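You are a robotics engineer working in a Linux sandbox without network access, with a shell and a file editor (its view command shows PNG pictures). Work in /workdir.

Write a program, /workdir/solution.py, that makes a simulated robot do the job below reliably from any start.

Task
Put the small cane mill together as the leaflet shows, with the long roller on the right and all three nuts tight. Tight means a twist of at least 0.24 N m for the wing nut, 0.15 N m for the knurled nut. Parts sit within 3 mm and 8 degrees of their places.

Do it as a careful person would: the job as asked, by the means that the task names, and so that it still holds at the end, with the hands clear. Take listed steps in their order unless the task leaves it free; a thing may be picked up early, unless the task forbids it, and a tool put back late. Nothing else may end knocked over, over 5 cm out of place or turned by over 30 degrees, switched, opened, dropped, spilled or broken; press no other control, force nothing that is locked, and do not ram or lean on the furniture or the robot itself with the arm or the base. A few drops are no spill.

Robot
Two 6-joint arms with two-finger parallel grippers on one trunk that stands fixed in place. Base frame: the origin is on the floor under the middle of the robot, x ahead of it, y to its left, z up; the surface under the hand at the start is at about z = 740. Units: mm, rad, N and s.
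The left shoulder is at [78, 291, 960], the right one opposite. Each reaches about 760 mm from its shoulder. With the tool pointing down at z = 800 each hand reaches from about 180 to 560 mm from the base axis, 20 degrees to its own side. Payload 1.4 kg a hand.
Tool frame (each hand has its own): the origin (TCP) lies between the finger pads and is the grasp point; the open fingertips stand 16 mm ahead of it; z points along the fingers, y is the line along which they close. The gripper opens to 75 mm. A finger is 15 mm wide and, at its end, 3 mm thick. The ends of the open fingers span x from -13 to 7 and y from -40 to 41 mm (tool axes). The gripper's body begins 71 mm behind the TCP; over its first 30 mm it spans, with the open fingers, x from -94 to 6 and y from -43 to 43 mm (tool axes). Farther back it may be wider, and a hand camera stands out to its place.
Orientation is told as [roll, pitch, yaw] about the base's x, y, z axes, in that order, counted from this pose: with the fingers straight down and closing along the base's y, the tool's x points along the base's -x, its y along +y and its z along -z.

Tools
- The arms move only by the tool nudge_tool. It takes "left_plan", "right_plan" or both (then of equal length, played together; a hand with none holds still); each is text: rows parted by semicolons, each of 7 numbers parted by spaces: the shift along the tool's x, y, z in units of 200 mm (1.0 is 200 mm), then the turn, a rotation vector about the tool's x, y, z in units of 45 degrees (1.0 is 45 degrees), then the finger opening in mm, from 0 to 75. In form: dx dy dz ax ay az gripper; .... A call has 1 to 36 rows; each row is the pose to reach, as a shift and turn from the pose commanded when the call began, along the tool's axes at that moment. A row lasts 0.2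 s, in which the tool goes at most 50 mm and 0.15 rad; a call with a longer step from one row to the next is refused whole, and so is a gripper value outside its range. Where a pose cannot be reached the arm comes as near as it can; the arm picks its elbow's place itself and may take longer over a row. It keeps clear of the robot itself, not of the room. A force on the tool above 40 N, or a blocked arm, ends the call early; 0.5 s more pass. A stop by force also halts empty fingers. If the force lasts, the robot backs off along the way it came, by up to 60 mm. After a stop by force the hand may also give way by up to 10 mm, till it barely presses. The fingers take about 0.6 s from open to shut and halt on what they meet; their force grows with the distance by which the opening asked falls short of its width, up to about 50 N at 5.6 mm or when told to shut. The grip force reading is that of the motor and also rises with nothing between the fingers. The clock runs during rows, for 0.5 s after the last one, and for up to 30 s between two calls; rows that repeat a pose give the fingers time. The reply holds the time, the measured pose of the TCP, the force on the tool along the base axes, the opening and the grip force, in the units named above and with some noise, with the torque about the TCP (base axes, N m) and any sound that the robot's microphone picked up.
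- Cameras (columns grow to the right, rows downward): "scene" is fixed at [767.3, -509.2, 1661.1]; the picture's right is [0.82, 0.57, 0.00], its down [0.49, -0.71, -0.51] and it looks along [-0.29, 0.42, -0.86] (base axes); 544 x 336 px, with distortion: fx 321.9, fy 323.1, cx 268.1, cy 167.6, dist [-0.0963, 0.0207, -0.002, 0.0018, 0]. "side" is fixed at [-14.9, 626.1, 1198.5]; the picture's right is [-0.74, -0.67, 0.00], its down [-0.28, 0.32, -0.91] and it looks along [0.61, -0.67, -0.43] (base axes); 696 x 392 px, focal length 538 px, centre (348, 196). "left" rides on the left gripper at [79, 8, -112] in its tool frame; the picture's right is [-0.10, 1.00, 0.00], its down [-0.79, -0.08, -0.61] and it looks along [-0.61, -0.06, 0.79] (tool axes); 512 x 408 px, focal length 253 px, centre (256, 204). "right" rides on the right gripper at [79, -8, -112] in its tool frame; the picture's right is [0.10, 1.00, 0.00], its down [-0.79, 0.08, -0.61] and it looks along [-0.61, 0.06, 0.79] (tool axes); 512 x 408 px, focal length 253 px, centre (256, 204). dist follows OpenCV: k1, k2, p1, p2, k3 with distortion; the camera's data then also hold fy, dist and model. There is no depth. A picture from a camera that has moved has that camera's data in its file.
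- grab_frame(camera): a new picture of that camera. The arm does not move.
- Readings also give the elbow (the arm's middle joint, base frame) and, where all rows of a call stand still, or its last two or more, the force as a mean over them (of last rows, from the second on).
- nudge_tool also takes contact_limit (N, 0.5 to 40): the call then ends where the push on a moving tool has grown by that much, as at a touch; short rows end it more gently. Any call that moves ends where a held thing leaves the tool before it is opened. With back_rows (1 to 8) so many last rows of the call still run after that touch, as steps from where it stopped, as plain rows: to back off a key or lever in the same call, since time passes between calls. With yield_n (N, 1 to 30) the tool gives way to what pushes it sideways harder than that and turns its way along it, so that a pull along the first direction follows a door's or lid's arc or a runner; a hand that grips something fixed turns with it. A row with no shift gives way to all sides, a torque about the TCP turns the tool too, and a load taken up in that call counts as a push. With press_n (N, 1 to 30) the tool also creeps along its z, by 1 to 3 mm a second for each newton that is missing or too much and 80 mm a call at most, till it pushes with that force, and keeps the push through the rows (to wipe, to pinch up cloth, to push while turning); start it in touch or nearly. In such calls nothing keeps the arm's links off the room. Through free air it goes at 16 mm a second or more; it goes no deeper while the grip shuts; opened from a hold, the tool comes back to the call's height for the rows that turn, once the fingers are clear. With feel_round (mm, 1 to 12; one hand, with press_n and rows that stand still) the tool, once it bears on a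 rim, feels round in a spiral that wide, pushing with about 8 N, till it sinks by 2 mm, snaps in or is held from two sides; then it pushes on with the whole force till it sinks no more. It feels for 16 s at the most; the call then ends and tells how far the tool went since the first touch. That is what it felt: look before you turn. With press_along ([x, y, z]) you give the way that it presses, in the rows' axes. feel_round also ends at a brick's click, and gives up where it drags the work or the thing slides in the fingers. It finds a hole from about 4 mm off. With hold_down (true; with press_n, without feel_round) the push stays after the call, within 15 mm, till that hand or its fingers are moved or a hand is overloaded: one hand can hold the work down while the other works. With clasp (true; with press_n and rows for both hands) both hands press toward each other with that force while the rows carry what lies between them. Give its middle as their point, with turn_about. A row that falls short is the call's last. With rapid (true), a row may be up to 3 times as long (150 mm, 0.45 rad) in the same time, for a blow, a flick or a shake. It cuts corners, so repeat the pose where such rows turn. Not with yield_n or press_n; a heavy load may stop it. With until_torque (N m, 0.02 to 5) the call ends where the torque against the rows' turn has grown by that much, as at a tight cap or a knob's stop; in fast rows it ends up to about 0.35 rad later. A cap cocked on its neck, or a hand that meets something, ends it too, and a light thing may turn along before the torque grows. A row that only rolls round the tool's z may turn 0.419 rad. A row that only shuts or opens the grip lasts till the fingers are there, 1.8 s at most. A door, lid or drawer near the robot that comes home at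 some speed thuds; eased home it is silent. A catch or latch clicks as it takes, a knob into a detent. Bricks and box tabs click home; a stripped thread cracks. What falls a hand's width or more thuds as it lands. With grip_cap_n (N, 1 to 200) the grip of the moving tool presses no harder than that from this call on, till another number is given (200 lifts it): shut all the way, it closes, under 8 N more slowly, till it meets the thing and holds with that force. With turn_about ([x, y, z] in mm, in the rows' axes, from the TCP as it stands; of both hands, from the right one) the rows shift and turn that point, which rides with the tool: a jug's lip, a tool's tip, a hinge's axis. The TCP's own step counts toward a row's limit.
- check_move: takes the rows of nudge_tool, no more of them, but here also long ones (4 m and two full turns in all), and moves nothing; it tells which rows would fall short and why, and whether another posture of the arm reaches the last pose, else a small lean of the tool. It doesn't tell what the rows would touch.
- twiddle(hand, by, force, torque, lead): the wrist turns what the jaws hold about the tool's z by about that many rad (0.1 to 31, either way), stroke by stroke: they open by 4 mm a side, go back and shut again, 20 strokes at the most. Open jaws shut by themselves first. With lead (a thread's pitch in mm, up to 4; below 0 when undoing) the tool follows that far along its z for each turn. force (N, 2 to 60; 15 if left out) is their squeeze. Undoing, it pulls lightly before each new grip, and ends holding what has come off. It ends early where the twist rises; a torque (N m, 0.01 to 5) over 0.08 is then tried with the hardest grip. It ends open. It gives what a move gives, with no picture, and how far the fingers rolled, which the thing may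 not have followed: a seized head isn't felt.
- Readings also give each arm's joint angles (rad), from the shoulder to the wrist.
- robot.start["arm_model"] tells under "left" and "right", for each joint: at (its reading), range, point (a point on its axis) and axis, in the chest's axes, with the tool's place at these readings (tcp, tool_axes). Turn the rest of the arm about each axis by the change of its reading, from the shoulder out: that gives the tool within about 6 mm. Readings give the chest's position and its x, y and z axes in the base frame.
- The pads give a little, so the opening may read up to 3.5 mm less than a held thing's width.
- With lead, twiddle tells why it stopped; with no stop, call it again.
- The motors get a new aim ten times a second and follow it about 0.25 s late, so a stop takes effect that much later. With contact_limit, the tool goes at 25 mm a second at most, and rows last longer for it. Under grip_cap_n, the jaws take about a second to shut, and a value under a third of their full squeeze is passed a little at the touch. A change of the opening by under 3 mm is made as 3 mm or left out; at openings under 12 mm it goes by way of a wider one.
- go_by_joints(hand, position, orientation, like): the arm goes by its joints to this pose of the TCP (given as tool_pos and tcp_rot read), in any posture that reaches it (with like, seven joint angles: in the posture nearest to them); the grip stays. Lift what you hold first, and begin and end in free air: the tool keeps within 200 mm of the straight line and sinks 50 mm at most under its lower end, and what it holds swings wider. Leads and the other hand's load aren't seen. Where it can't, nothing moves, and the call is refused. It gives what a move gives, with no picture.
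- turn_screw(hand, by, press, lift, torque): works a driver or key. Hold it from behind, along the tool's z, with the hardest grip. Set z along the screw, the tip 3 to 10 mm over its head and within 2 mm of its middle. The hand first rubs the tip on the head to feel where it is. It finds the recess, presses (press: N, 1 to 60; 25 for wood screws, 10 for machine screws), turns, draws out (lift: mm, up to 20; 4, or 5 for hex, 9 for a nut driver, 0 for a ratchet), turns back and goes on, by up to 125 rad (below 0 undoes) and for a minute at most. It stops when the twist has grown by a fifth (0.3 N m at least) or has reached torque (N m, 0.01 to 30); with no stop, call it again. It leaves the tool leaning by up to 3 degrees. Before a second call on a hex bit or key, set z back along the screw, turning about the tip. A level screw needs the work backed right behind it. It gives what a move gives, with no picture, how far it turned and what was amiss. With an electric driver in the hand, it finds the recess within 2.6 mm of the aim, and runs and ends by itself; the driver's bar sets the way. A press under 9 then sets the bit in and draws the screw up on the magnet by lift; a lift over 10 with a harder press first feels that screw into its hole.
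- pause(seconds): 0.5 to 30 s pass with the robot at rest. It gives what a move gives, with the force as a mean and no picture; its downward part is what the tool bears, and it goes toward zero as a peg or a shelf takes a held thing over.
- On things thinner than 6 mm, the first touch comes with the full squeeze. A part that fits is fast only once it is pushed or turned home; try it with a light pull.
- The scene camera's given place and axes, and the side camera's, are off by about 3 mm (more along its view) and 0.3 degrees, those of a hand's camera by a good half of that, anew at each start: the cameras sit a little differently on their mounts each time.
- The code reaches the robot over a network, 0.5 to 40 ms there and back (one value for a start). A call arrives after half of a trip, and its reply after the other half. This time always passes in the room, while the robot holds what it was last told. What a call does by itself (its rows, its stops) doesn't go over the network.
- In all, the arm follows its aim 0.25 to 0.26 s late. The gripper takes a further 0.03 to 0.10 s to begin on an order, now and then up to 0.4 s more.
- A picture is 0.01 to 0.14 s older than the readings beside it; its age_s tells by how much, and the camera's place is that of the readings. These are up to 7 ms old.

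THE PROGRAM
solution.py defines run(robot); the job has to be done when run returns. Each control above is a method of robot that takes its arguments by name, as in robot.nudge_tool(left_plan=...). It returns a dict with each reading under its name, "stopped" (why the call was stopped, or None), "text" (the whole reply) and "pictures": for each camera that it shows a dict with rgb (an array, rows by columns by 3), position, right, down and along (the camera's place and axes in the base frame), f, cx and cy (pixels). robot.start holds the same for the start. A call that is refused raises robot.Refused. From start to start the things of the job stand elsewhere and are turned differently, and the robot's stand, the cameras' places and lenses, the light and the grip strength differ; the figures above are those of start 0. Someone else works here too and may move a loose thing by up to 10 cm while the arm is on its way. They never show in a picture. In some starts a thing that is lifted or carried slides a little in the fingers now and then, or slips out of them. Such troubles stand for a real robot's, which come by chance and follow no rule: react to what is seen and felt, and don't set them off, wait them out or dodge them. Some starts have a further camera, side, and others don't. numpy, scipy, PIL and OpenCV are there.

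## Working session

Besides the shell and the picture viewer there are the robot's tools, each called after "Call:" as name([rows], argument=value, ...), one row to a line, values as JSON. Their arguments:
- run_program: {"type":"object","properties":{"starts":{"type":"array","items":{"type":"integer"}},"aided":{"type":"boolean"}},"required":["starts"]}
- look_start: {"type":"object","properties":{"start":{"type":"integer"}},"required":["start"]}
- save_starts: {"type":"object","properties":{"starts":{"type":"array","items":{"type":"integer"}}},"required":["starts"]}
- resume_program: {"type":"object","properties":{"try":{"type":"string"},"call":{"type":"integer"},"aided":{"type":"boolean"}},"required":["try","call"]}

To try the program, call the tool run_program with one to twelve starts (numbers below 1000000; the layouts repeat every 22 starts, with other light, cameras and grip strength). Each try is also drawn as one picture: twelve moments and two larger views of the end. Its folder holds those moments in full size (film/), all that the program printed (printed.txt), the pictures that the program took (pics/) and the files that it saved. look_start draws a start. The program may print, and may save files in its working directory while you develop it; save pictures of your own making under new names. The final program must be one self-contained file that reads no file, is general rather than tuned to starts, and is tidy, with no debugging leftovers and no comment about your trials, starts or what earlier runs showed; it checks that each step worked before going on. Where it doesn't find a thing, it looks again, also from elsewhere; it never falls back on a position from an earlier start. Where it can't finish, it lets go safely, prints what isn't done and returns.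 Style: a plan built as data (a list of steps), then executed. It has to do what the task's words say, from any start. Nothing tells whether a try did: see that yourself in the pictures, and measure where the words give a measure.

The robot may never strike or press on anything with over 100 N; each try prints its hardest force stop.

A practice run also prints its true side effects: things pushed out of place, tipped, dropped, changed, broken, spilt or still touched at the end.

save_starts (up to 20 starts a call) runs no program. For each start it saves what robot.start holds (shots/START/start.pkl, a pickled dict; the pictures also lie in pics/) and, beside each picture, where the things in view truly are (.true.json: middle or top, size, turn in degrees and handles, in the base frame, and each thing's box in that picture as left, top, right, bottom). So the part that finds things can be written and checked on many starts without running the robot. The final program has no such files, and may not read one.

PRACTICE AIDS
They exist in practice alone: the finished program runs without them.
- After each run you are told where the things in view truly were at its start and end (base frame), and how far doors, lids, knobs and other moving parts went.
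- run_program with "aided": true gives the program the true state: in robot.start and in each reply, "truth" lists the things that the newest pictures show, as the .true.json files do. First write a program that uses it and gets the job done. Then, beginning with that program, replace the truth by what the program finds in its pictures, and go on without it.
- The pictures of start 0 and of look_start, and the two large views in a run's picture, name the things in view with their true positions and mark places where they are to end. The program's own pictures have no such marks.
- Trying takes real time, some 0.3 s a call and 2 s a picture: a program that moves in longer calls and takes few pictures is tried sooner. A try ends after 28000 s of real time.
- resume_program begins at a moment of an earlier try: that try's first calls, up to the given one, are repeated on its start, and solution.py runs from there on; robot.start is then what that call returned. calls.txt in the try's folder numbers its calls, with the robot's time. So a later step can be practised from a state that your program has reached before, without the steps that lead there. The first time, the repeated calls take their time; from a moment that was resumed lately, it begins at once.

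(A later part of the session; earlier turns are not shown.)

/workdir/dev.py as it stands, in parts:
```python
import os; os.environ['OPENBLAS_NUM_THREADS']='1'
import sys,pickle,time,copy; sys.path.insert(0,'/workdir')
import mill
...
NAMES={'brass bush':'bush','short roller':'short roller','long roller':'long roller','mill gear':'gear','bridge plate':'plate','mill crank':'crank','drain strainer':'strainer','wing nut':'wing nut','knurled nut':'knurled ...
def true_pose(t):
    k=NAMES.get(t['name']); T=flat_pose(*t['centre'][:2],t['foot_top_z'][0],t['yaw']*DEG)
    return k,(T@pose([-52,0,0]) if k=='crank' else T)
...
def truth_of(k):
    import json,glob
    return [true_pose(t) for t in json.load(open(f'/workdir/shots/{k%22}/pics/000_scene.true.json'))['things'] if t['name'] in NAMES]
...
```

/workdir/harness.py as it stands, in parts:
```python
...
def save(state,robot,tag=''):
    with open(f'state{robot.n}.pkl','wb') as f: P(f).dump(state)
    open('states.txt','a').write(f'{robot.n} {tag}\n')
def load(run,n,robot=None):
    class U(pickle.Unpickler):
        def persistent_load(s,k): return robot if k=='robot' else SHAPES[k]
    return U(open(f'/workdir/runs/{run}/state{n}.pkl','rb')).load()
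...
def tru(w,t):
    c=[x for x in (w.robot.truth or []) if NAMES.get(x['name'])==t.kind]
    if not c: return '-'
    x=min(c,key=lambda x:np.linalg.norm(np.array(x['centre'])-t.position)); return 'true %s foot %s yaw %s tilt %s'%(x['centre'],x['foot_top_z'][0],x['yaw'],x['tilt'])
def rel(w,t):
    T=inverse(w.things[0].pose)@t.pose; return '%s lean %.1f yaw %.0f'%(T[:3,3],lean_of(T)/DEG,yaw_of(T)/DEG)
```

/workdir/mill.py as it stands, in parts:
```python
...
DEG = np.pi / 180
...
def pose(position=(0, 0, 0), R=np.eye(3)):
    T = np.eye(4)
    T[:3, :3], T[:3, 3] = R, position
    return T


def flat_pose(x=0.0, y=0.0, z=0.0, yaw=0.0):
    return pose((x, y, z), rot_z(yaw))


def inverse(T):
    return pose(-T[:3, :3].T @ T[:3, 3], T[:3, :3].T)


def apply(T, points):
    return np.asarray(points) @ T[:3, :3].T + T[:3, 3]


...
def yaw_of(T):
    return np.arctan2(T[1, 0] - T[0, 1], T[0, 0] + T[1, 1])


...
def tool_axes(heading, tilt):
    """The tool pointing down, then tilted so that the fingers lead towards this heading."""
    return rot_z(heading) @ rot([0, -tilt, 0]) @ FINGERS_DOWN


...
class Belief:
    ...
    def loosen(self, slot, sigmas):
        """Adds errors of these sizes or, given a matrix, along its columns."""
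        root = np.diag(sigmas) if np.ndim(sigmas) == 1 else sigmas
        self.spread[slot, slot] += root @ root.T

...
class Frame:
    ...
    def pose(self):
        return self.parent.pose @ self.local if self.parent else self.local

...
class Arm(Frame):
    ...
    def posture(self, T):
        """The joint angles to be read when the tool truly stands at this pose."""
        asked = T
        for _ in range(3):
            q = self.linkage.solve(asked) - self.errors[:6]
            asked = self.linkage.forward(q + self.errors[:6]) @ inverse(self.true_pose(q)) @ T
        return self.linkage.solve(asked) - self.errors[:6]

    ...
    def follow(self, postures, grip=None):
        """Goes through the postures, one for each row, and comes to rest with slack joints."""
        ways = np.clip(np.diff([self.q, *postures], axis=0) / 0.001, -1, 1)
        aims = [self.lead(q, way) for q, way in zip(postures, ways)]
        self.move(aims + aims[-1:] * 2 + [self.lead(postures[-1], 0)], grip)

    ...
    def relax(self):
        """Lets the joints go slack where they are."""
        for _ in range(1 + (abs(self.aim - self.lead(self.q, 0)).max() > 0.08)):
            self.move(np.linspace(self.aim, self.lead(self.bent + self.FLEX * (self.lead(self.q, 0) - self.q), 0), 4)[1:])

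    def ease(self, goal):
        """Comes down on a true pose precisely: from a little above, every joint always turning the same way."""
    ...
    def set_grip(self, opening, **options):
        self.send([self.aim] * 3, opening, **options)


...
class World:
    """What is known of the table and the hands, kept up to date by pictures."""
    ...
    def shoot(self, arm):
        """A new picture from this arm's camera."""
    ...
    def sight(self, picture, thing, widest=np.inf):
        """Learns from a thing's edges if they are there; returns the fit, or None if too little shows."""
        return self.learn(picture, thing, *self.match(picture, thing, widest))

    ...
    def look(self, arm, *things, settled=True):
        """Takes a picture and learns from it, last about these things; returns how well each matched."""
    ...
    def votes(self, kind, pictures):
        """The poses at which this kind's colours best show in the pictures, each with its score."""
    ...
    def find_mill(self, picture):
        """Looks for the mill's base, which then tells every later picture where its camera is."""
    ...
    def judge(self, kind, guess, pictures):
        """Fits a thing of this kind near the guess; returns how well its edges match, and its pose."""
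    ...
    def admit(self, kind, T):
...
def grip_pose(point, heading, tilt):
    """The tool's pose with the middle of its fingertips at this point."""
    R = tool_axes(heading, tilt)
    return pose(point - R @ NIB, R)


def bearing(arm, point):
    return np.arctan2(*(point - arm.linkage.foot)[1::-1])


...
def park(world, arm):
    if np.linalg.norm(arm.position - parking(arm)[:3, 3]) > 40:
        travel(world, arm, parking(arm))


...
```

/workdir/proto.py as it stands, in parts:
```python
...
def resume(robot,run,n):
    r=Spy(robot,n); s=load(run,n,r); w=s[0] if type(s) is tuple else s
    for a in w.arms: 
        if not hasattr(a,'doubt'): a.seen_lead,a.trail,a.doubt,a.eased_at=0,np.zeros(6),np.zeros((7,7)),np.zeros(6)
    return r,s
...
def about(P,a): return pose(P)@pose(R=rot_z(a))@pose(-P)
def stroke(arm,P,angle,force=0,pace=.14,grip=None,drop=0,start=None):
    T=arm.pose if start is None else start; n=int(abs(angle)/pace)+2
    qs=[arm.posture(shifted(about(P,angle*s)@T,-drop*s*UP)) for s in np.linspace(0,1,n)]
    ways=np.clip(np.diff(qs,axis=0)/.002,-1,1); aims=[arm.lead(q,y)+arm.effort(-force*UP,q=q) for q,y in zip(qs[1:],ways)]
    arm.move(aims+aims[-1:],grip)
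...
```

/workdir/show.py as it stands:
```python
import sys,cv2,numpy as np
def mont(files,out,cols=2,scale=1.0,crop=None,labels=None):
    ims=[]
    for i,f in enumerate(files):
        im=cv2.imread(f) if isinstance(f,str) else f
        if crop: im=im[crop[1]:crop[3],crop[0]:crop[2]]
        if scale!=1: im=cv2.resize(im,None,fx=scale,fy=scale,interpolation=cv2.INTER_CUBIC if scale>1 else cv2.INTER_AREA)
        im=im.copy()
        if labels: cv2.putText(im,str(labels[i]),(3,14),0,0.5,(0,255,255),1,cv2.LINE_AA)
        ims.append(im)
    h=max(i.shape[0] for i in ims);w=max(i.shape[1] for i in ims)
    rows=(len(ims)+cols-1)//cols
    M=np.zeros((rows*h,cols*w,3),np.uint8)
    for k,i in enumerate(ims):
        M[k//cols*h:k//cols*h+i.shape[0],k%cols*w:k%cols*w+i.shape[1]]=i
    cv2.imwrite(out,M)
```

Call:
resume_program(try="025_start0", call=652, aided=true)

```text
start 0: the program ran to its end; ended at 1206 s after 50 calls; force stops 0; side effects: moenda knob is still touched; picture: runs/026_start0/film.png
truly, at the start (base frame, mm): brass bush middle [416.0, 31.0, 750.0], turned -126.0 degrees; short roller middle [654.0, 249.0, 799.0], turned -104.0 degrees; mill gear middle [620.0, -220.0, 749.0], turned -90.0 degrees; brass bush middle [558.0, 138.0, 750.0], turned -115.0 degrees; long roller middle [637.0, 179.0, 811.0], turned -104.0 degrees; mill gear middle [619.0, -304.0, 749.0], turned -97.0 degrees; bridge plate middle [439.0, 191.0, 757.0], turned -51.0 degrees; mill crank middle [553.0, -306.0, 770.0], turned -95.0 degrees; drain strainer middle [549.0, 247.0, 755.0], turned -99.0 degrees; wing nut middle [401.0, -101.0, 750.0], turned -23.0 degrees; wing nut middle [412.0, -284.0, 750.0], turned 30.0 degrees; knurled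 nut middle [344.0, -231.0, 747.0], turned -108.0 degrees; bridge rest middle [439.0, 191.0, 746.0], turned -51.0 degrees; drilled block middle [646.0, 214.0, 751.0], turned -104.0 degrees
truly, at the end (base frame, mm): brass bush middle [535.0, -75.0, 791.0], turned 156.0 degrees; short roller middle [535.0, -26.0, 838.0], turned -119.0 degrees; mill gear middle [536.0, -26.0, 880.0], turned -30.0 degrees; brass bush middle [535.0, -26.0, 791.0], turned -127.0 degrees; long roller middle [535.0, -74.0, 851.0], turned -136.0 degrees; mill gear middle [536.0, -75.0, 880.0], turned -46.0 degrees; bridge plate middle [535.0, -51.0, 863.0], turned -90.0 degrees; mill crank middle [575.0, -37.0, 913.0], turned 44.0 degrees; drain strainer middle [475.0, -50.0, 795.0], turned -139.0 degrees; wing nut middle [401.0, -101.0, 750.0], turned -23.0 degrees; wing nut middle [535.0, -135.0, 879.0], turned 48.0 degrees; knurled nut middle [536.0, -74.0, 916.0], turned -131.0 degrees; cane mill leaflet middle [823.0, -170.0, 873.0], turned -77.0 degrees; bridge rest middle [440.0, 191.0, 746.0], turned -51.0 degrees; drilled block middle [642.0, 215.0, 751.0], turned -105.0 degrees
 hover [0.76]
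 ease [-0.95 -0.85 -0.51] [0.69]
 shut 24.8 [0.69] [-0.52 -0.9  -0.57]
 lifted 24.8 [0.62] [-0.48  0.    0.12  0.    0.   -0.  ] [ 335.94 -229.67  778.63] [-0.3 -2.2 -1.5]
 over [0.54] [ -3.04 -26.8  190.6 ] lean 0.8 yaw -60
 aim w0.1 0.58 [  0.74 -24.57 181.72] lean 0.2 yaw -60
   watcher [0.47] [  1.37 -23.85 181.19] lean 0.3 yaw -60
 aim w0.1 0.58 [ -1.   -24.58 174.02] lean 0.9 yaw -60
   watcher 0.42 [ -1.01 -24.58 173.99] lean 0.9 yaw -60
 aim w0.1 0.6 [  0.69 -24.88 177.53] lean 0.3 yaw -60
   watcher 0.49 [  0.67 -24.91 177.75] lean 0.1 yaw -60
 aim w0.1 0.61 [  0.39 -23.3  178.19] lean 0.4 yaw -60
   watcher 0.51 [  0.4  -23.31 178.3 ] lean 0.3 yaw -60
 aim w0.1 0.59 [ -2.36 -24.69 174.23] lean 0.9 yaw -60
   watcher 0.39 [ -2.46 -24.79 174.32] lean 1.0 yaw -60
 aim w0.1 0.51 [  1.84 -25.13 180.02] lean 0.1 yaw -60
   watcher 0.49 [  1.75 -25.21 180.15] lean 0.1 yaw -60
 sink 170 [0.58] [0.39] [  1.45 -24.66 171.91] lean 0.3 yaw -60 -60.28 [2.  0.8 5. ]
 sink 164 [0.6] [0.43] [  1.82 -23.47 168.55] lean 0.2 yaw -60 -60.18 [4.7 1.8 8.3]
 press 5 [0.6] [  1.91 -23.51 168.58] lean 0.1 yaw -60 [-3.7 -2.3  6. ]
 slack [0.6] [  2.13 -23.49 168.65] lean 0.1 yaw -60 true [537.0, -74.0, 916.0] foot 909.0 yaw -73.0 tilt 1
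heading 44.57343150354096 tilt 29.97798754535009 25.480838522189284
[ 0.04 -0.04  0.2 ] [0.64] [  1.77 -23.92 168.64] lean 0.2 yaw -80 crank [ -0.   -24.42 149.9 ] lean 6.7 yaw 45 true [537.0, -74.0, 916.0] foot 909.0 yaw -93.0 tilt 1 true [575.0, -36.0, 913.0] foot 874.0 yaw 45.0 tilt 8
[ 0.08 -0.09  0.14] [0.58] [  1.28 -24.13 168.43] lean 0.4 yaw -99 crank [  0.01 -24.45 149.92] lean 6.7 yaw 45 true [537.0, -74.0, 916.0] foot 909.0 yaw -112.0 tilt 1 true [575.0, -36.0, 913.0] foot 875.0 yaw 44.0 tilt 8
[-0.03 -0.11  0.16] [0.69] [  1.04 -24.25 168.38] lean 0.6 yaw -119 crank [ -0.   -24.49 149.94] lean 6.7 yaw 45 true [536.0, -74.0, 916.0] foot 909.0 yaw -131.0 tilt 1 true [575.0, -37.0, 913.0] foot 875.0 yaw 44.0 tilt 8
```

```bash
cd /workdir; N=$(tail -1 runs/026_start0/states.txt | cut -d' ' -f1); cat > solution.py <<EOF
import sys; sys.path.insert(0,'/workdir')
from proto import *
def run(robot):
    r,(w,t,c,g)=resume(robot,'026_start0',$N); m=w.things[0]; a=w.right; cr=w.all('crank')[0]
    P=apply(m.pose,[0,-24,0]); B=bearing(a,P); z=168.5; t0=time.time()
    for i in range(34):
        a.relax(); 
        if a.held: t.put(m,flat_pose(0,-24,z),[.3,.3,.3,.01,.01,.01]); a.held=None
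        a.set_grip(42); T=a.pose; h=np.arctan2(-T[0,1],T[1,1])
        S=grip_pose(apply(m.pose,[0,-24,z+5]),B+55*DEG,32*DEG)
        a.follow([a.posture(about(P,(h-B-55*DEG)*s)@S) for s in np.linspace(1,0,16)])
        if i%4==0:
            w.belief.loosen(t.slot,[.1,.1,1.5,.005,.005,0]); s=w.look(a,t,cr); z=(inverse(m.pose)@t.pose)[2,3]
            print(i,s,'nib',apply(inverse(t.pose)@a.pose,NIB),rel(w,t),'cr',rel(w,cr),tru(w,t)[-32:],tru(w,cr)[-28:])
            a.ease(grip_pose(apply(m.pose,[0,-24,z+5]),B+55*DEG,32*DEG))
        a.set_grip(0); o=a.opening; stroke(a,P,-110*DEG,2); print('  ',o,a.opening,a.moment[2],end=''); z-=.3
        if i%4==3 : print(); save((w,t,c,z),r,'spin')
        if a.moment[2]>.4: break
    print(time.time()-t0)
EOF
echo $N
```

```text
702
```

Call:
resume_program(try="026_start0", call=702, aided=true)

```text
start 0: the program ran to its end; ended at 1568 s after 110 calls; force stops 0; side effects: moenda knob is still touched; picture: runs/027_start0/film.png
truly, at the start (base frame, mm): brass bush middle [416.0, 31.0, 750.0], turned -126.0 degrees; short roller middle [654.0, 249.0, 799.0], turned -104.0 degrees; mill gear middle [620.0, -220.0, 749.0], turned -90.0 degrees; brass bush middle [558.0, 138.0, 750.0], turned -115.0 degrees; long roller middle [637.0, 179.0, 811.0], turned -104.0 degrees; mill gear middle [619.0, -304.0, 749.0], turned -97.0 degrees; bridge plate middle [439.0, 191.0, 757.0], turned -51.0 degrees; mill crank middle [553.0, -306.0, 770.0], turned -95.0 degrees; drain strainer middle [549.0, 247.0, 755.0], turned -99.0 degrees; wing nut middle [401.0, -101.0, 750.0], turned -23.0 degrees; wing nut middle [412.0, -284.0, 750.0], turned 30.0 degrees; knurled nut middle [344.0, -231.0, 747.0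], turned -108.0 degrees; bridge rest middle [439.0, 191.0, 746.0], turned -51.0 degrees; drilled block middle [646.0, 214.0, 751.0], turned -104.0 degrees
truly, at the end (base frame, mm): brass bush middle [535.0, -75.0, 791.0], turned 156.0 degrees; short roller middle [536.0, -26.0, 838.0], turned -29.0 degrees; mill gear middle [536.0, -26.0, 880.0], turned 69.0 degrees; brass bush middle [535.0, -26.0, 791.0], turned -127.0 degrees; long roller middle [535.0, -74.0, 851.0], turned 113.0 degrees; mill gear middle [535.0, -74.0, 880.0], turned -150.0 degrees; bridge plate middle [535.0, -51.0, 863.0], turned -90.0 degrees; mill crank middle [555.0, -122.0, 919.0], turned -69.0 degrees; drain strainer middle [475.0, -50.0, 795.0], turned -139.0 degrees; wing nut middle [401.0, -101.0, 750.0], turned -23.0 degrees; wing nut middle [535.0, -135.0, 879.0], turned 48.0 degrees; knurled nut middle [536.0, -74.0, 910.0], turned 160.0 degrees; cane mill leaflet middle [823.0, -170.0, 873.0], turned -77.0 degrees; bridge rest middle [440.0, 191.0, 746.0], turned -51.0 degrees; drilled block middle [642.0, 215.0, 751.0], turned -105.0 degrees
MOVED crank 0.31 0.56 [-1.01 -0.07  0.54  0.01  0.   -0.02]
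0 [0.58, 0.56] nib [-4.41  2.34  5.84] [ -0.03 -24.01 168.27] lean 0.1 yaw 0 cr [ -0.62 -25.18 150.57] lean 6.9 yaw 44 .0] foot 909.0 yaw -131.0 tilt 0 ] foot 876.0 yaw 44.0 tilt 7
   24.4 24.4 0.16   23.4 23.4 0.19   24.8 24.8 0.13   23.1 23.1 0.14
MOVED crank 0.18 0.61 [-0.86  0.04  1.18  0.02 -0.   -0.2 ]
4 [0.58, 0.61] nib [-2.25  0.28  5.19] [ -0.19 -24.03 167.82] lean 0.2 yaw -0 cr [ -1.19 -25.63 151.86] lean 6.7 yaw 32 5.0] foot 908.0 yaw 153.0 tilt 0 ] foot 876.0 yaw 33.0 tilt 7
   24.8 24.8 0.12   23.4 23.1 0.14   24.8 24.8 0.16   23.4 23.1 0.13
MOVED crank 0.15 0.67 [-0.53 -0.73  0.14  0.01  0.01 -0.14]
8 [0.57, 0.67] nib [-1.49  1.97  4.78] [ -0.17 -24.06 166.03] lean 0.2 yaw -0 cr [ -1.18 -26.44 151.87] lean 7.2 yaw 24 13.0] foot 906.0 yaw 63.0 tilt 0 ] foot 876.0 yaw 24.0 tilt 7
   24.8 24.8 0.16   23.8 23.4 0.16   24.8 24.8 0.16   23.8 23.1 0.15
MOVED crank 0.27 0.66 [-0.29 -0.54  0.27  0.    0.   -0.06]
12 [0.63, 0.66] nib [-0.18  1.86  5.04] [ -0.14 -24.08 164.65] lean 0.1 yaw -0 cr [ -1.15 -26.98 152.02] lean 7.3 yaw 21 2.0] foot 905.0 yaw -27.0 tilt 0 ] foot 876.0 yaw 20.0 tilt 7
   24.8 24.8 0.19   23.8 23.4 0.19   24.8 24.8 0.14   23.8 23.4 0.17
MOVED crank 0.32 0.56 [-0.84 -1.58  1.17 -0.01 -0.04 -0.06]
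16 [0.59, 0.56] nib [-0.44  2.33  4.45] [ -0.15 -24.1  163.11] lean 0.0 yaw -0 cr [ -1.23 -28.63 153.24] lean 5.0 yaw 17 .0] foot 904.0 yaw -116.0 tilt 0 ] foot 883.0 yaw 16.0 tilt 3
   24.8 24.8 0.15   24.1 23.4 0.18   24.8 24.8 0.16   23.8 23.8 0.46
688.7217128276825
```

```bash
cd /workdir; for d in runs/02[2-7]*; do echo $d $(stat -c %y $d/solution.py | cut -c12-19) $(stat -c %y $d/film.png | cut -c12-19) $(wc -l < $d/calls.txt) $(tail -1 $d/calls.txt | cut -c1-60); done; ls -l --time-style=full-iso runs/027_start0/ | cut -c30-; top -bn1 | head -12
```

```text
runs/022_start0 21:30:42 00:00:00 457 457 864.0 s grab_frame
runs/023_start0 21:39:40 00:00:00 611 611 971.5 s grab_frame
runs/024_start0 21:49:24 00:00:00 569 569 1022.4 s nudge_tool
runs/025_start0 21:55:08 00:00:00 652 652 1141.5 s nudge_tool
runs/026_start0 22:00:47 00:00:00 702 702 1205.8 s grab_frame
runs/027_start0 22:05:55 00:00:00 812 812 1567.5 s nudge_tool

779 1970-01-01 00:00:00.000000000 +0000 calls.txt
096 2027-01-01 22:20:13.177087859 +0000 film
203 1970-01-01 00:00:00.000000000 +0000 film.png
383 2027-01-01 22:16:39.833078860 +0000 looks.pkl
096 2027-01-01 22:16:39.596309738 +0000 pics
574 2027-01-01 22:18:59.872300301 +0000 printed.txt
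127 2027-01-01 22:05:55.398493602 +0000 solution.py
053 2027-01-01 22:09:26.997592670 +0000 state724.pkl
053 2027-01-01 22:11:44.465955015 +0000 state746.pkl
053 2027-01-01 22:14:06.587893668 +0000 state768.pkl
053 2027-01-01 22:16:27.550061872 +0000 state790.pkl
053 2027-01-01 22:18:59.872300301 +0000 state812.pkl
 45 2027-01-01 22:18:59.872300301 +0000 states.txt
top - 22:24:12 up  4:42,  0 users,  load average: 0.00, 0.00, 0.00
Tasks: 80 total, 1 running, 79 sleep, 0 d-sleep, 0 stopped, 0 zombie
%Cpu(s):  0.0 us,  2.4 sy,  0.0 ni, 97.6 id,  0.0 wa,  0.0 hi,  0.0 si,  0.0 st 
MiB Mem :   3984.7 total,   3842.1 free,    236.0 used,     61.5 buff/cache     
MiB Swap:      0.0 total,      0.0 free,      0.0 used.   3748.8 avail Mem 

  PID USER      PR  NI    VIRT    RES    SHR S  %CPU  %MEM     TIME+ COMMAND
    1 root      10 -10   65384  13392  10136 S   0.0   0.3   0:36.20 process_a+
    2 root      20   0       0      0      0 S   0.0   0.0   0:00.00 kthreadd
    3 root      20   0       0      0      0 S   0.0   0.0   0:00.00 pool_work+
    4 root       0 -20       0      0      0 I   0.0   0.0   0:00.00 kworker/R+
    5 root       0 -20       0      0      0 I   0.0   0.0   0:00.00 kworker/R+
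```

View /workdir/runs/027_start0/film.png

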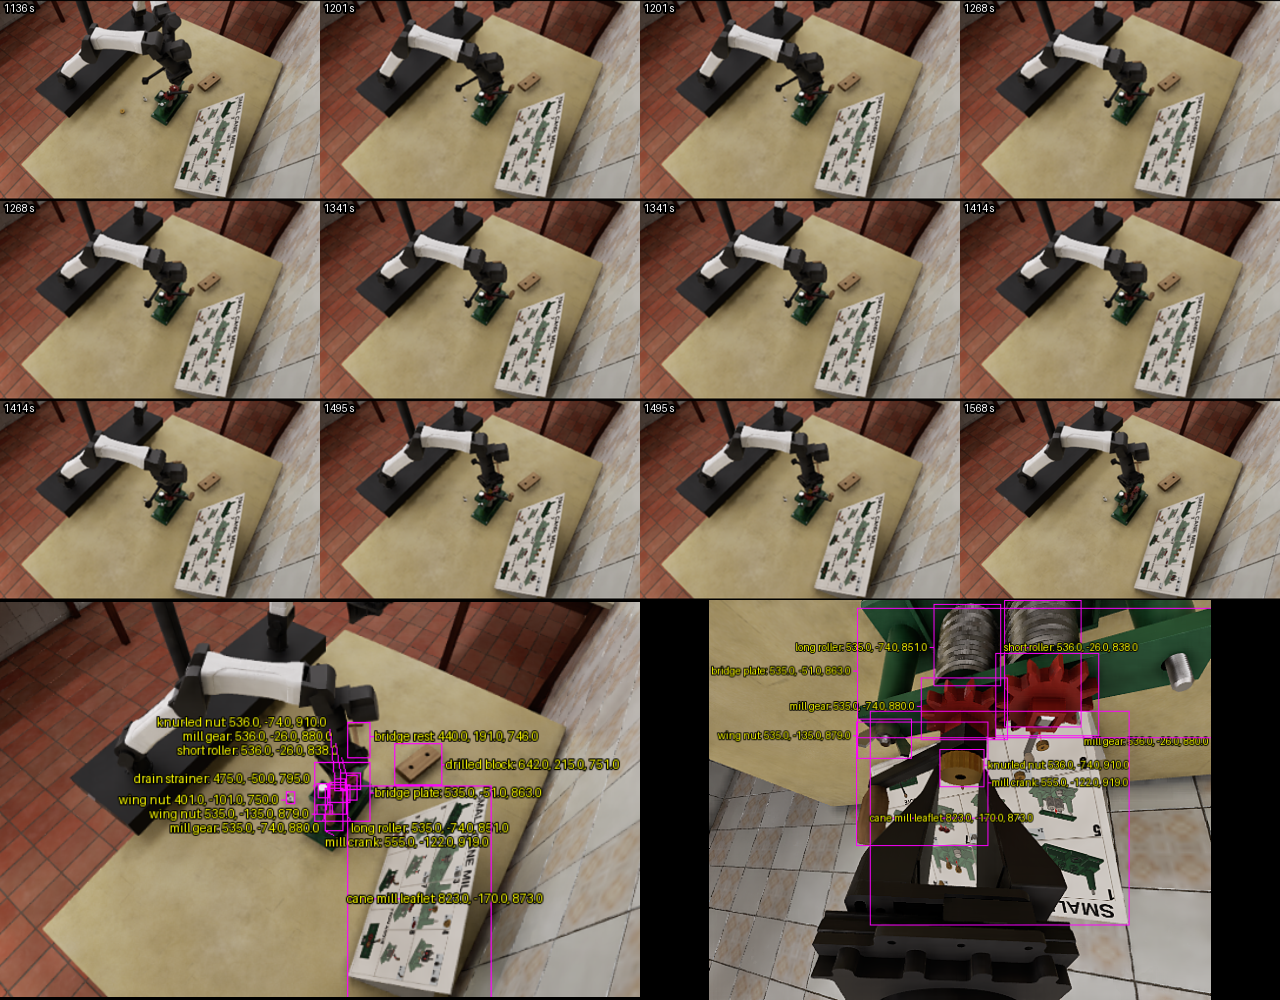

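```bash
cd /workdir && for d in runs/010_* runs/01[1-9]* runs/02*; do echo $d $(stat -c %y $d/solution.py | cut -c12-19) first_pic $(ls -tr --time-style=full-iso -l $d/pics | sed -n 2p | awk '{print substr($7,1,8)}') last $(stat -c %y $d/printed.txt | cut -c12-19) $(tail -1 $d/calls.txt | cut -c1-30); done; python3 - <<'EOF'
import glob,os,re
for run in ['012_start0','024_start0','025_start0']:
    d='/workdir/runs/'+run
    T={int(l.split()[0]):float(l.split()[1]) for l in open(d+'/calls.txt') if l.split()[0].isdigit()}
    fs=sorted(glob.glob(d+'/pics/*.png'),key=os.path.getmtime)
    print(run,len(fs),[(os.path.basename(f)[:-4],round(os.path.getmtime(f)-os.path.getmtime(fs[0]),1)) for f in fs[:14]])
EOF
```

```text
runs/010_start0 20:16:01 first_pic 00:00:00 last 20:16:22 24 36.8 s nudge_tool
runs/010_start1 20:15:49 first_pic 00:00:00 last 20:16:08 24 36.8 s nudge_tool
runs/010_start10 20:15:48 first_pic 00:00:00 last 20:16:08 24 36.6 s nudge_tool
runs/010_start2 20:16:01 first_pic 00:00:00 last 20:16:23 24 37.3 s nudge_tool
runs/010_start3 20:16:18 first_pic 00:00:00 last 20:16:37 24 36.6 s nudge_tool
runs/010_start4 20:16:17 first_pic 00:00:00 last 20:16:37 24 36.5 s nudge_tool
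runs/010_start5 20:16:01 first_pic 00:00:00 last 20:16:22 24 37.2 s nudge_tool
runs/010_start6 20:16:17 first_pic 00:00:00 last 20:16:37 24 36.7 s nudge_tool
runs/010_start7 20:15:49 first_pic 00:00:00 last 20:16:08 24 36.7 s nudge_tool
runs/010_start8 20:15:49 first_pic 00:00:00 last 20:16:09 24 36.6 s nudge_tool
runs/010_start9 20:16:01 first_pic 00:00:00 last 20:16:24 24 37.0 s nudge_tool
runs/011_start0 20:44:28 first_pic 00:00:00 last 20:46:02 54 90.7 s grab_frame
runs/012_start0 20:47:17 first_pic 00:00:00 last 20:48:53 54 90.5 s grab_frame
runs/013_start0 20:51:23 first_pic 00:00:00 last 20:52:59 53 92.8 s nudge_tool
runs/014_start0 20:54:14 first_pic 00:00:00 last 20:57:12 99 314.2 s nudge_tool
runs/015_start0 20:58:39 first_pic 00:00:00 last 21:01:52 128 219.0 s nudge_tool
runs/016_start0 21:02:57 first_pic 00:00:00 last 21:07:28 205 322.9 s nudge_tool
runs/017_start0 21:08:39 first_pic 00:00:00 last 21:13:30 260 410.8 s nudge_tool
runs/018_start0 21:14:18 first_pic 00:00:00 last 21:16:11 197 361.6 s nudge_tool
runs/019_start0 21:17:17 first_pic 00:00:00 last 21:19:45 232 373.4 s nudge_tool
runs/020_start0 21:20:42 first_pic 00:00:00 last 21:23:44 275 426.6 s grab_frame
runs/021_start0 21:26:45 first_pic 00:00:00 last 21:29:27 325 499.4 s grab_frame
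runs/022_start0 21:30:42 first_pic 00:00:00 last 21:38:09 457 864.0 s grab_frame
runs/023_start0 21:39:40 first_pic 00:00:00 last 21:47:51 611 971.5 s grab_frame
runs/024_start0 21:49:24 first_pic 00:00:00 last 21:52:25 569 1022.4 s nudge_tool
runs/025_start0 21:55:08 first_pic 00:00:00 last 21:59:36 652 1141.5 s nudge_tool
runs/026_start0 22:00:47 first_pic 00:00:00 last 22:04:24 702 1205.8 s grab_frame
runs/027_start0 22:05:55 first_pic 00:00:00 last 22:18:59 812 1567.5 s nudge_tool
012_start0 33 [('054_left', 0.0), ('065_left', 0.0), ('025_left', 0.0), ('044_left', 0.0), ('005_right', 0.0), ('000_scene', 0.0), ('047_left', 0.0), ('000_left', 0.0), ('030_left', 0.0), ('038_right', 0.0), ('066_right', 0.0), ('015_left', 0.0), ('052_right', 0.0), ('059_left', 0.0)]
024_start0 60 [('577_scene', 0.0), ('536_right', 0.0), ('566_right', 0.0), ('608_right', 0.0), ('611_right', 0.0), ('528_right', 0.0), ('600_left', 0.0), ('550_right', 0.0), ('583_right', 0.0), ('596_right', 0.0), ('576_right', 0.0), ('585_right', 0.0), ('541_right', 0.0), ('534_right', 0.0)]
025_start0 45 [('641_right', 0.0), ('655_right', 0.0), ('706_right', 0.0), ('689_left', 0.0), ('674_right', 0.0), ('668_right', 0.0), ('680_left', 0.0), ('637_scene', 0.0), ('660_right', 0.0), ('694_right', 0.0), ('710_left', 0.0), ('657_right', 0.0), ('666_right', 0.0), ('670_right', 0.0)]
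```

```bash
cd /workdir
python3 - <<'EOF'
from dev import *
for kind in ['plate','crank','gear','long roller','short roller','block','bush','knurled nut','strainer','wing nut']:
    P=np.array([np.r_[T[:2,3],yaw_of(T)/DEG] for k in range(22) for n,T in truth_of(k) if n==kind]); print(kind,len(P),P.min(0),P.max(0))
EOF
timeout 500 python3 det1.py
```

```text
plate 22 [ 349.   81. -124.] [480. 240. -51.]
crank 22 [ 392.93 -329.79 -117.  ] [ 618.54 -109.55  -72.  ]
gear 44 [ 552. -454. -119.] [ 707. -105.  -56.]
long roller 22 [ 626.   65. -112.] [667. 179. -56.]
short roller 22 [ 616.  132. -112.] [673. 249. -56.]
block 14 [ 621.   99. -108.] [655. 214. -56.]
bush 44 [ 416.  -98. -126.] [558. 209. -57.]
knurled nut 22 [ 344. -394. -128.] [ 580. -231.  -58.]
strainer 22 [ 434.  138. -121.] [567. 291. -54.]
wing nut 44 [ 342. -361.  -55.] [ 531. -101.   46.]
0 0.9s 6.6s [529.71 -52.36 740.  ] ['wing nut'] plate 2/1 crank 9/1 gear 10/1 gear 9/1 long  3/7 short 3/-3 block 2/1 knurl 10 bush 3 bush 3 strai 1 wing  7/2
mill? 5 0.48391237195076503
1 0.9s 6.8s [541.28 -56.78 740.  ] ['gear', 'gear'] plate 10/0 crank 12/-0 long  14/5 short 11/-6 block 10/0 knurl 12 bush 10 bush 9 strai 10 wing  8/3 wing  10/1
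2 0.8s 4.5s [526.93 -49.   740.  ] ['gear', 'gear'] plate 9/0 crank 6/0 long  6/3 short 7/-3 block 8/-0 bush 9 bush 8 knurl 8 strai 8 wing  12/2 wing  10/1
mill? 0 0.4955585485186901
3 0.8s 5.9s [530.1  -47.75 740.  ] ['gear', 'gear', 'wing nut'] plate 7/0 crank 5/0 long  5/3 short 4/-4 block 6/1 bush 5 bush 5 knurl 5 strai 6 wing  8/1
mill? 0 0.46752812768441443
4 0.7s 5.5s [531.2  -57.44 740.  ] ['gear', 'gear', 'long roller', 'wing nut'] plate 5/1 crank 11/1 short 8/2 block 10/1 bush 4 bush 5 knurl 12 strai 5 wing  10/1
5 0.7s 4.1s [527.64 -47.87 739.99] ['gear', 'strainer'] plate 8/-0 crank 5/0 gear 4/1 long  6/4 short 7/-3 block 18/-1 bush 9 knurl 12 bush 9 wing  8/3 wing  3/1
6 0.7s 5.9s [ 536.46 -146.65  740.  ] ['long roller', 'strainer', 'wing nut', 'wing nut'] plate 15/-0 crank 5/-1 gear 7/-1 gear 6/-0 short 5/1 block 6/-0 bush 1 bush 4 knurl 4
mill? 0 0.43777891032709626
7 0.7s 5.6s [537.93 -52.56 740.  ] ['gear', 'gear', 'wing nut'] plate 2/-0 crank 3/2 long  6/-7 short 4/1 block 4/-0 bush 3 bush 3 knurl 9 strai 2 wing  3/2
8 0.8s 4.3s [537.3  -51.85 740.  ] ['gear', 'gear', 'long roller'] plate 2/-1 crank 9/-1 short 77/-30 block 17/-1 bush 1 bush 7 knurl 7 strai 1 wing  6/1 wing  7/-1
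9 0.7s 4.8s [537.46 -51.18 740.  ] ['long roller'] plate 14/0 crank 3/-1 gear 5/-0 gear 4/0 short 3/-5 block 2/-0 bush 2 bush 3 knurl 2 strai 3 wing  2/1 wing  2/-0
10 0.7s 4.4s [527.84 -50.62 739.99] ['gear', 'gear', 'long roller'] plate 10/-0 crank 7/-0 short 74/-15 block 8/-1 bush 8 bush 7 knurl 9 strai 8 wing  9/1 wing  7/2
```

```bash
cd /workdir && cat > det3.py <<'EOF'
from dev import *
class Rep(Fake):
    def grab_frame(s,camera): return dict(pictures={camera:s.pic})
def shot(w,e,park):
    for a in w.arms: a.q=a.aim=park[a.side]
    a=getattr(w,e['side']); a.q,a.aim,a.opening=e['q'],e['aim'],e['opening']
    for f,s in zip(a.fingers,(-.5,.5)): f.local=pose((0,s*a.opening,0))
    w.robot.pic=e['pic']; return w.shoot(a)
def setup(k,order):
    st,log=pickle.load(open(f'runs/010_start{k}/log.pkl','rb')); w=World(Rep(st)); park={a.side:a.posture(pose((300,-400*a.linkage.sign,1020),tool_axes(0,0))) for a in w.arms}
    pics=[]
    for i in order:
        p=shot(w,log[i],park); pics.append(p)
        if not w.things:
            if not w.find_mill(p): print('no mill',i); pics.pop(); continue
        f=w.sight(p,w.things[0]); p.ms=f and f.share
    tr={tuple(t['centre']):true_pose(t) for e in log for t in e['truth'] if t['name'] in NAMES}
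    return w,pics,list(tr.values())
if __name__=='__main__':
    w,pics,tr=setup(int(sys.argv[1]),(6,7,5,8,9,1,2,0,3,4))
    mont([(255*(p.rgb[::-1,::-1,::-1]/255)**.7).astype(np.uint8) for p in pics],'v/a.png',4,.7,labels=['%d %.2f'%(i,p.ms or 0) for i,p in zip((6,7,5,8,9,1,2,0,3,4),pics)])
EOF
python3 det3.py 1
```

```text
(no output)
```

View /workdir/v/a.png

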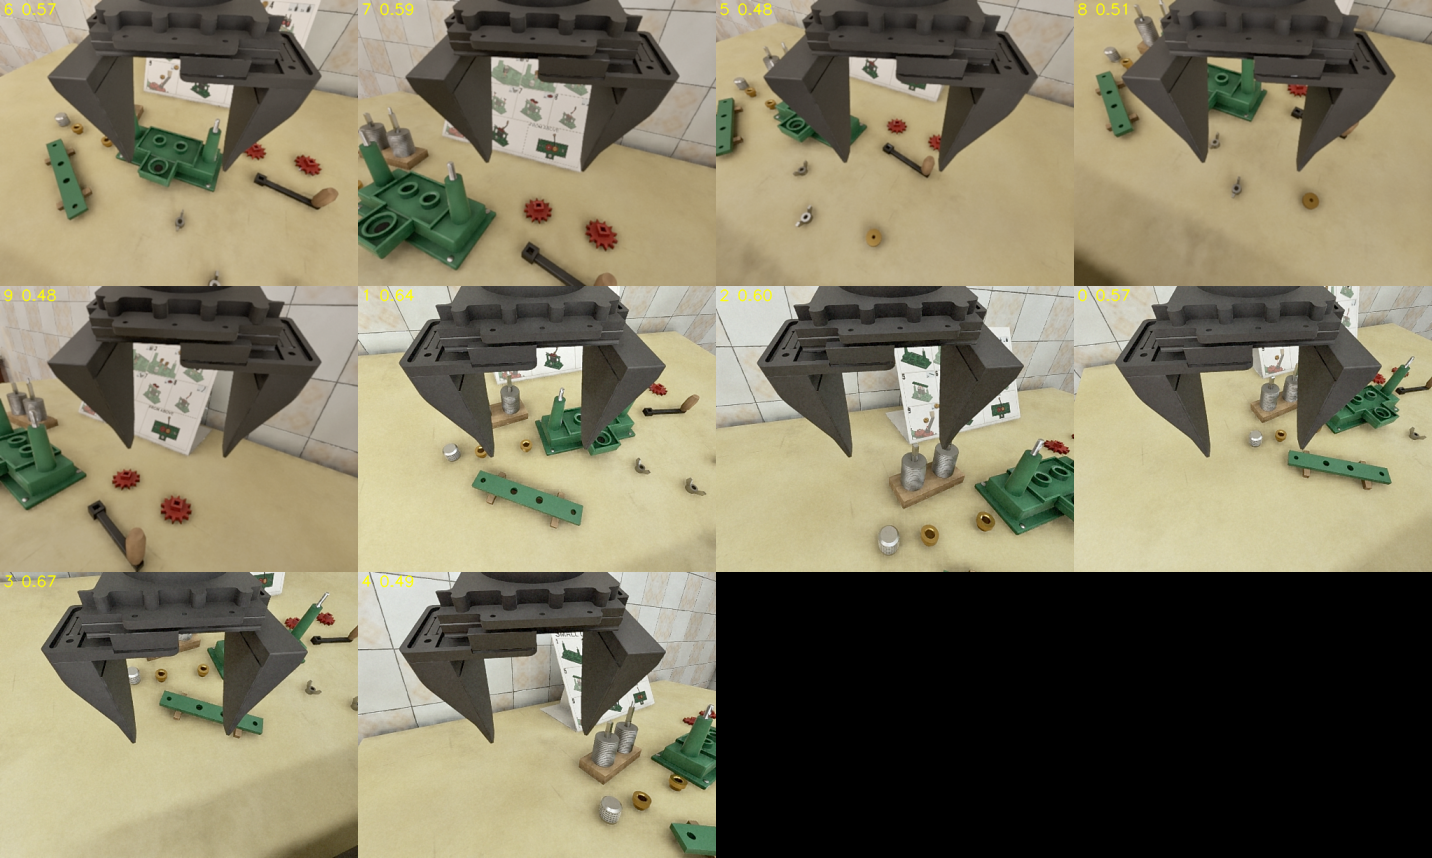

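```bash
cd /workdir && cat > det4.py <<'EOF'
from det3 import *
R={}
for k in range(11):
    w,pics,tr=setup(k,(6,7,5,1,2,0))
    off=np.median([0],0)
    for kind in list(STANCES)[1:]:
        for vote,g in w.votes(kind,pics):
            s,T=w.judge(kind,g,pics)
            d,n=min((np.linalg.norm(T[:2,3]-X[:2,3]),n) for n,X in tr)
            R.setdefault(kind,[]).append((k,n if d<20 else '-',vote,s,T[:3,3]))
        if kind=='plate': w.admit(kind,[X for n,X in tr if n==kind][0])
pickle.dump(R,open('/tmp/R.pkl','wb'))
for kind,L in R.items():
    print(kind)
    print('  true ',' '.join('%d:%.2f/%.2f'%(k,v,s) for k,n,v,s,_ in L if n==kind))
    F=sorted([x for x in L if x[1]!=kind],key=lambda x:-x[3]-.2*x[2])[:9]
    print('  false',' '.join('%d%s:%.2f/%.2f'%(k,n[:3],v,s) for k,n,v,s,_ in F))
EOF
python3 det4.py
```

```text
plate
  true  0:0.87/0.83 0:0.74/0.63 1:0.81/0.76 1:0.83/0.58 2:0.82/0.84 2:0.82/0.60 3:0.89/0.71 3:0.89/0.54 4:0.82/0.65 4:0.82/0.53 5:0.55/0.84 5:0.69/0.68 6:0.84/0.64 6:0.84/0.60 7:0.81/0.71 7:0.89/0.55 8:0.88/0.79 8:0.88/0.61 9:0.87/0.68 9:0.83/0.59 10:0.87/0.68 10:0.89/0.49
  false 6-:0.52/0.54 9-:0.61/0.52 0-:0.53/0.53 2-:0.44/0.52 9-:0.46/0.42 4-:0.48/0.41 7-:0.39/0.43 1-:0.39/0.43 6-:0.35/0.43
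crank
  true  0:0.87/0.81 1:0.79/0.63 2:0.88/0.76 3:0.88/0.73 4:0.84/0.69 5:0.79/0.64 6:0.82/0.77 7:0.69/0.64 8:0.86/0.58 9:0.88/0.72 10:0.90/0.66
  false 9-:0.05/0.27 8-:0.19/0.23 6-:0.38/0.19 9-:0.16/0.23 3-:0.10/0.24 4-:0.08/0.24 5-:0.15/0.22 2-:0.10/0.23 10-:0.19/0.20
gear
  true  0:0.65/0.43 0:0.58/0.45 0:0.16/0.40 0:0.11/0.40 1:0.57/0.34 1:0.42/0.29 1:0.16/0.28 2:0.53/0.38 2:0.42/0.37 2:0.09/0.37 3:0.53/0.38 3:0.47/0.37 3:0.07/0.36 4:0.46/0.32 4:0.38/0.29 5:0.56/0.44 5:0.36/0.33 5:0.06/0.30 6:0.59/0.46 6:0.58/0.45 7:0.42/0.38 7:0.37/0.32 8:0.49/0.31 8:0.46/0.28 8:0.17/0.30 8:0.05/0.28 9:0.56/0.41 9:0.55/0.39 9:0.05/0.38 10:0.42/0.36 10:0.38/0.29
  false 6-:0.61/0.11 6-:0.55/0.11 6-:0.53/0.10
long roller
  true  0:0.85/0.51 0:0.63/0.50 0:0.56/0.48 1:0.88/0.59 1:0.66/0.54 2:0.86/0.60 3:0.87/0.53 3:0.63/0.51 3:0.60/0.49 4:0.86/0.47 4:0.67/0.44 5:0.79/0.45 6:0.84/0.55 7:0.87/0.50 8:0.87/0.51 8:0.63/0.48 9:0.86/0.50 9:0.70/0.47 9:0.65/0.47 9:0.61/0.48 10:0.85/0.47 10:0.61/0.44
  false 9sho:0.87/0.57 6sho:0.85/0.51 8sho:0.87/0.46 2sho:0.81/0.46 0sho:0.83/0.44 4sho:0.84/0.43 10sho:0.84/0.41 2sho:0.67/0.45 8-:0.66/0.45
short roller
  true  0:0.87/0.49 0:0.80/0.48 0:0.57/0.48 1:0.85/0.49 1:0.69/0.45 2:0.86/0.55 2:0.72/0.52 3:0.86/0.48 3:0.71/0.45 3:0.66/0.45 4:0.88/0.52 4:0.73/0.50 5:0.87/0.40 5:0.67/0.40 6:0.89/0.60 7:0.84/0.48 7:0.72/0.47 8:0.89/0.52 9:0.88/0.61 9:0.77/0.59 10:0.88/0.46 10:0.77/0.44
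  false 2lon:0.87/0.60 1lon:0.88/0.58 6lon:0.85/0.57 1lon:0.70/0.57 8lon:0.87/0.53 3lon:0.87/0.52 0lon:0.87/0.50 10lon:0.86/0.50 8lon:0.74/0.53
block
  true  0:0.26/0.63 1:0.30/0.56 2:0.31/0.66 3:0.31/0.55 4:0.17/0.44 5:0.17/0.55 6:0.35/0.69 7:0.25/0.55 8:0.17/0.51 9:0.25/0.19 10:0.30/0.63
  false 1lon:0.12/0.15 2-:0.12/0.14 6-:0.13/0.01
rest
  true  
  false 6str:0.80/0.45 0-:0.51/0.51 6-:0.70/0.45 9-:0.80/0.41 2-:0.68/0.36 8-:0.82/0.32 6-:0.29/0.39 4-:0.80/0.29 7-:0.28/0.34
bush
  true  0:0.68/0.78 0:0.65/0.76 0:0.11/0.77 1:0.60/0.71 1:0.57/0.69 1:0.31/0.69 1:0.23/0.68 2:0.82/0.77 2:0.81/0.76 2:0.25/0.75 2:0.21/0.78 2:0.19/0.75 3:0.78/0.74 3:0.77/0.67 3:0.34/0.66 3:0.24/0.66 4:0.83/0.74 4:0.75/0.70 4:0.16/0.73 5:0.48/0.77 5:0.34/0.60 5:0.23/0.59 6:0.80/0.77 6:0.73/0.76 6:0.22/0.81 7:0.70/0.66 7:0.60/0.75 7:0.21/0.64 8:0.79/0.73 8:0.76/0.75 8:0.18/0.73 9:0.78/0.77 9:0.76/0.72 9:0.18/0.72 9:0.17/0.77 10:0.80/0.74 10:0.80/0.75 10:0.27/0.75
  false 9knu:0.72/0.65 0knu:0.56/0.64 7knu:0.67/0.59 8knu:0.72/0.56 6knu:0.68/0.56 10knu:0.66/0.55 5knu:0.48/0.58 1knu:0.65/0.54 0knu:0.21/0.63
knurled nut
  true  0:0.68/0.84 0:0.09/0.83 1:0.67/0.76 2:0.36/0.53 3:0.79/0.63 3:0.28/0.63 4:0.42/0.60 4:0.32/0.55 5:0.46/0.73 5:0.18/0.71 6:0.67/0.75 7:0.81/0.59 7:0.24/0.59 8:0.80/0.68 9:0.83/0.70 9:0.13/0.69 10:0.78/0.64 10:0.25/0.63
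  false 3bus:0.67/0.69 2bus:0.65/0.69 6bus:0.73/0.67 4bus:0.68/0.67 6bus:0.76/0.66 0bus:0.58/0.69 7bus:0.62/0.67 5bus:0.51/0.69 8bus:0.61/0.66
strainer
  true  3:0.76/0.63 9:0.74/0.69 10:0.73/0.74
  false 6sho:0.88/0.26 0sho:0.86/0.26 5lon:0.78/0.27 2sho:0.87/0.25 4sho:0.72/0.28 1-:0.86/0.25 4-:0.81/0.26 2sho:0.78/0.26 2sho:0.87/0.24
wing nut
  true  0:0.83/0.64 4:0.82/0.49 5:0.79/0.48 9:0.87/0.56 10:0.86/0.53
  false 9-:0.82/0.32 2-:0.82/0.26 7-:0.83/0.25 10sho:0.87/0.24 8-:0.80/0.25 6-:0.88/0.24 4lon:0.86/0.24 9-:0.85/0.24 0sho:0.86/0.24
```

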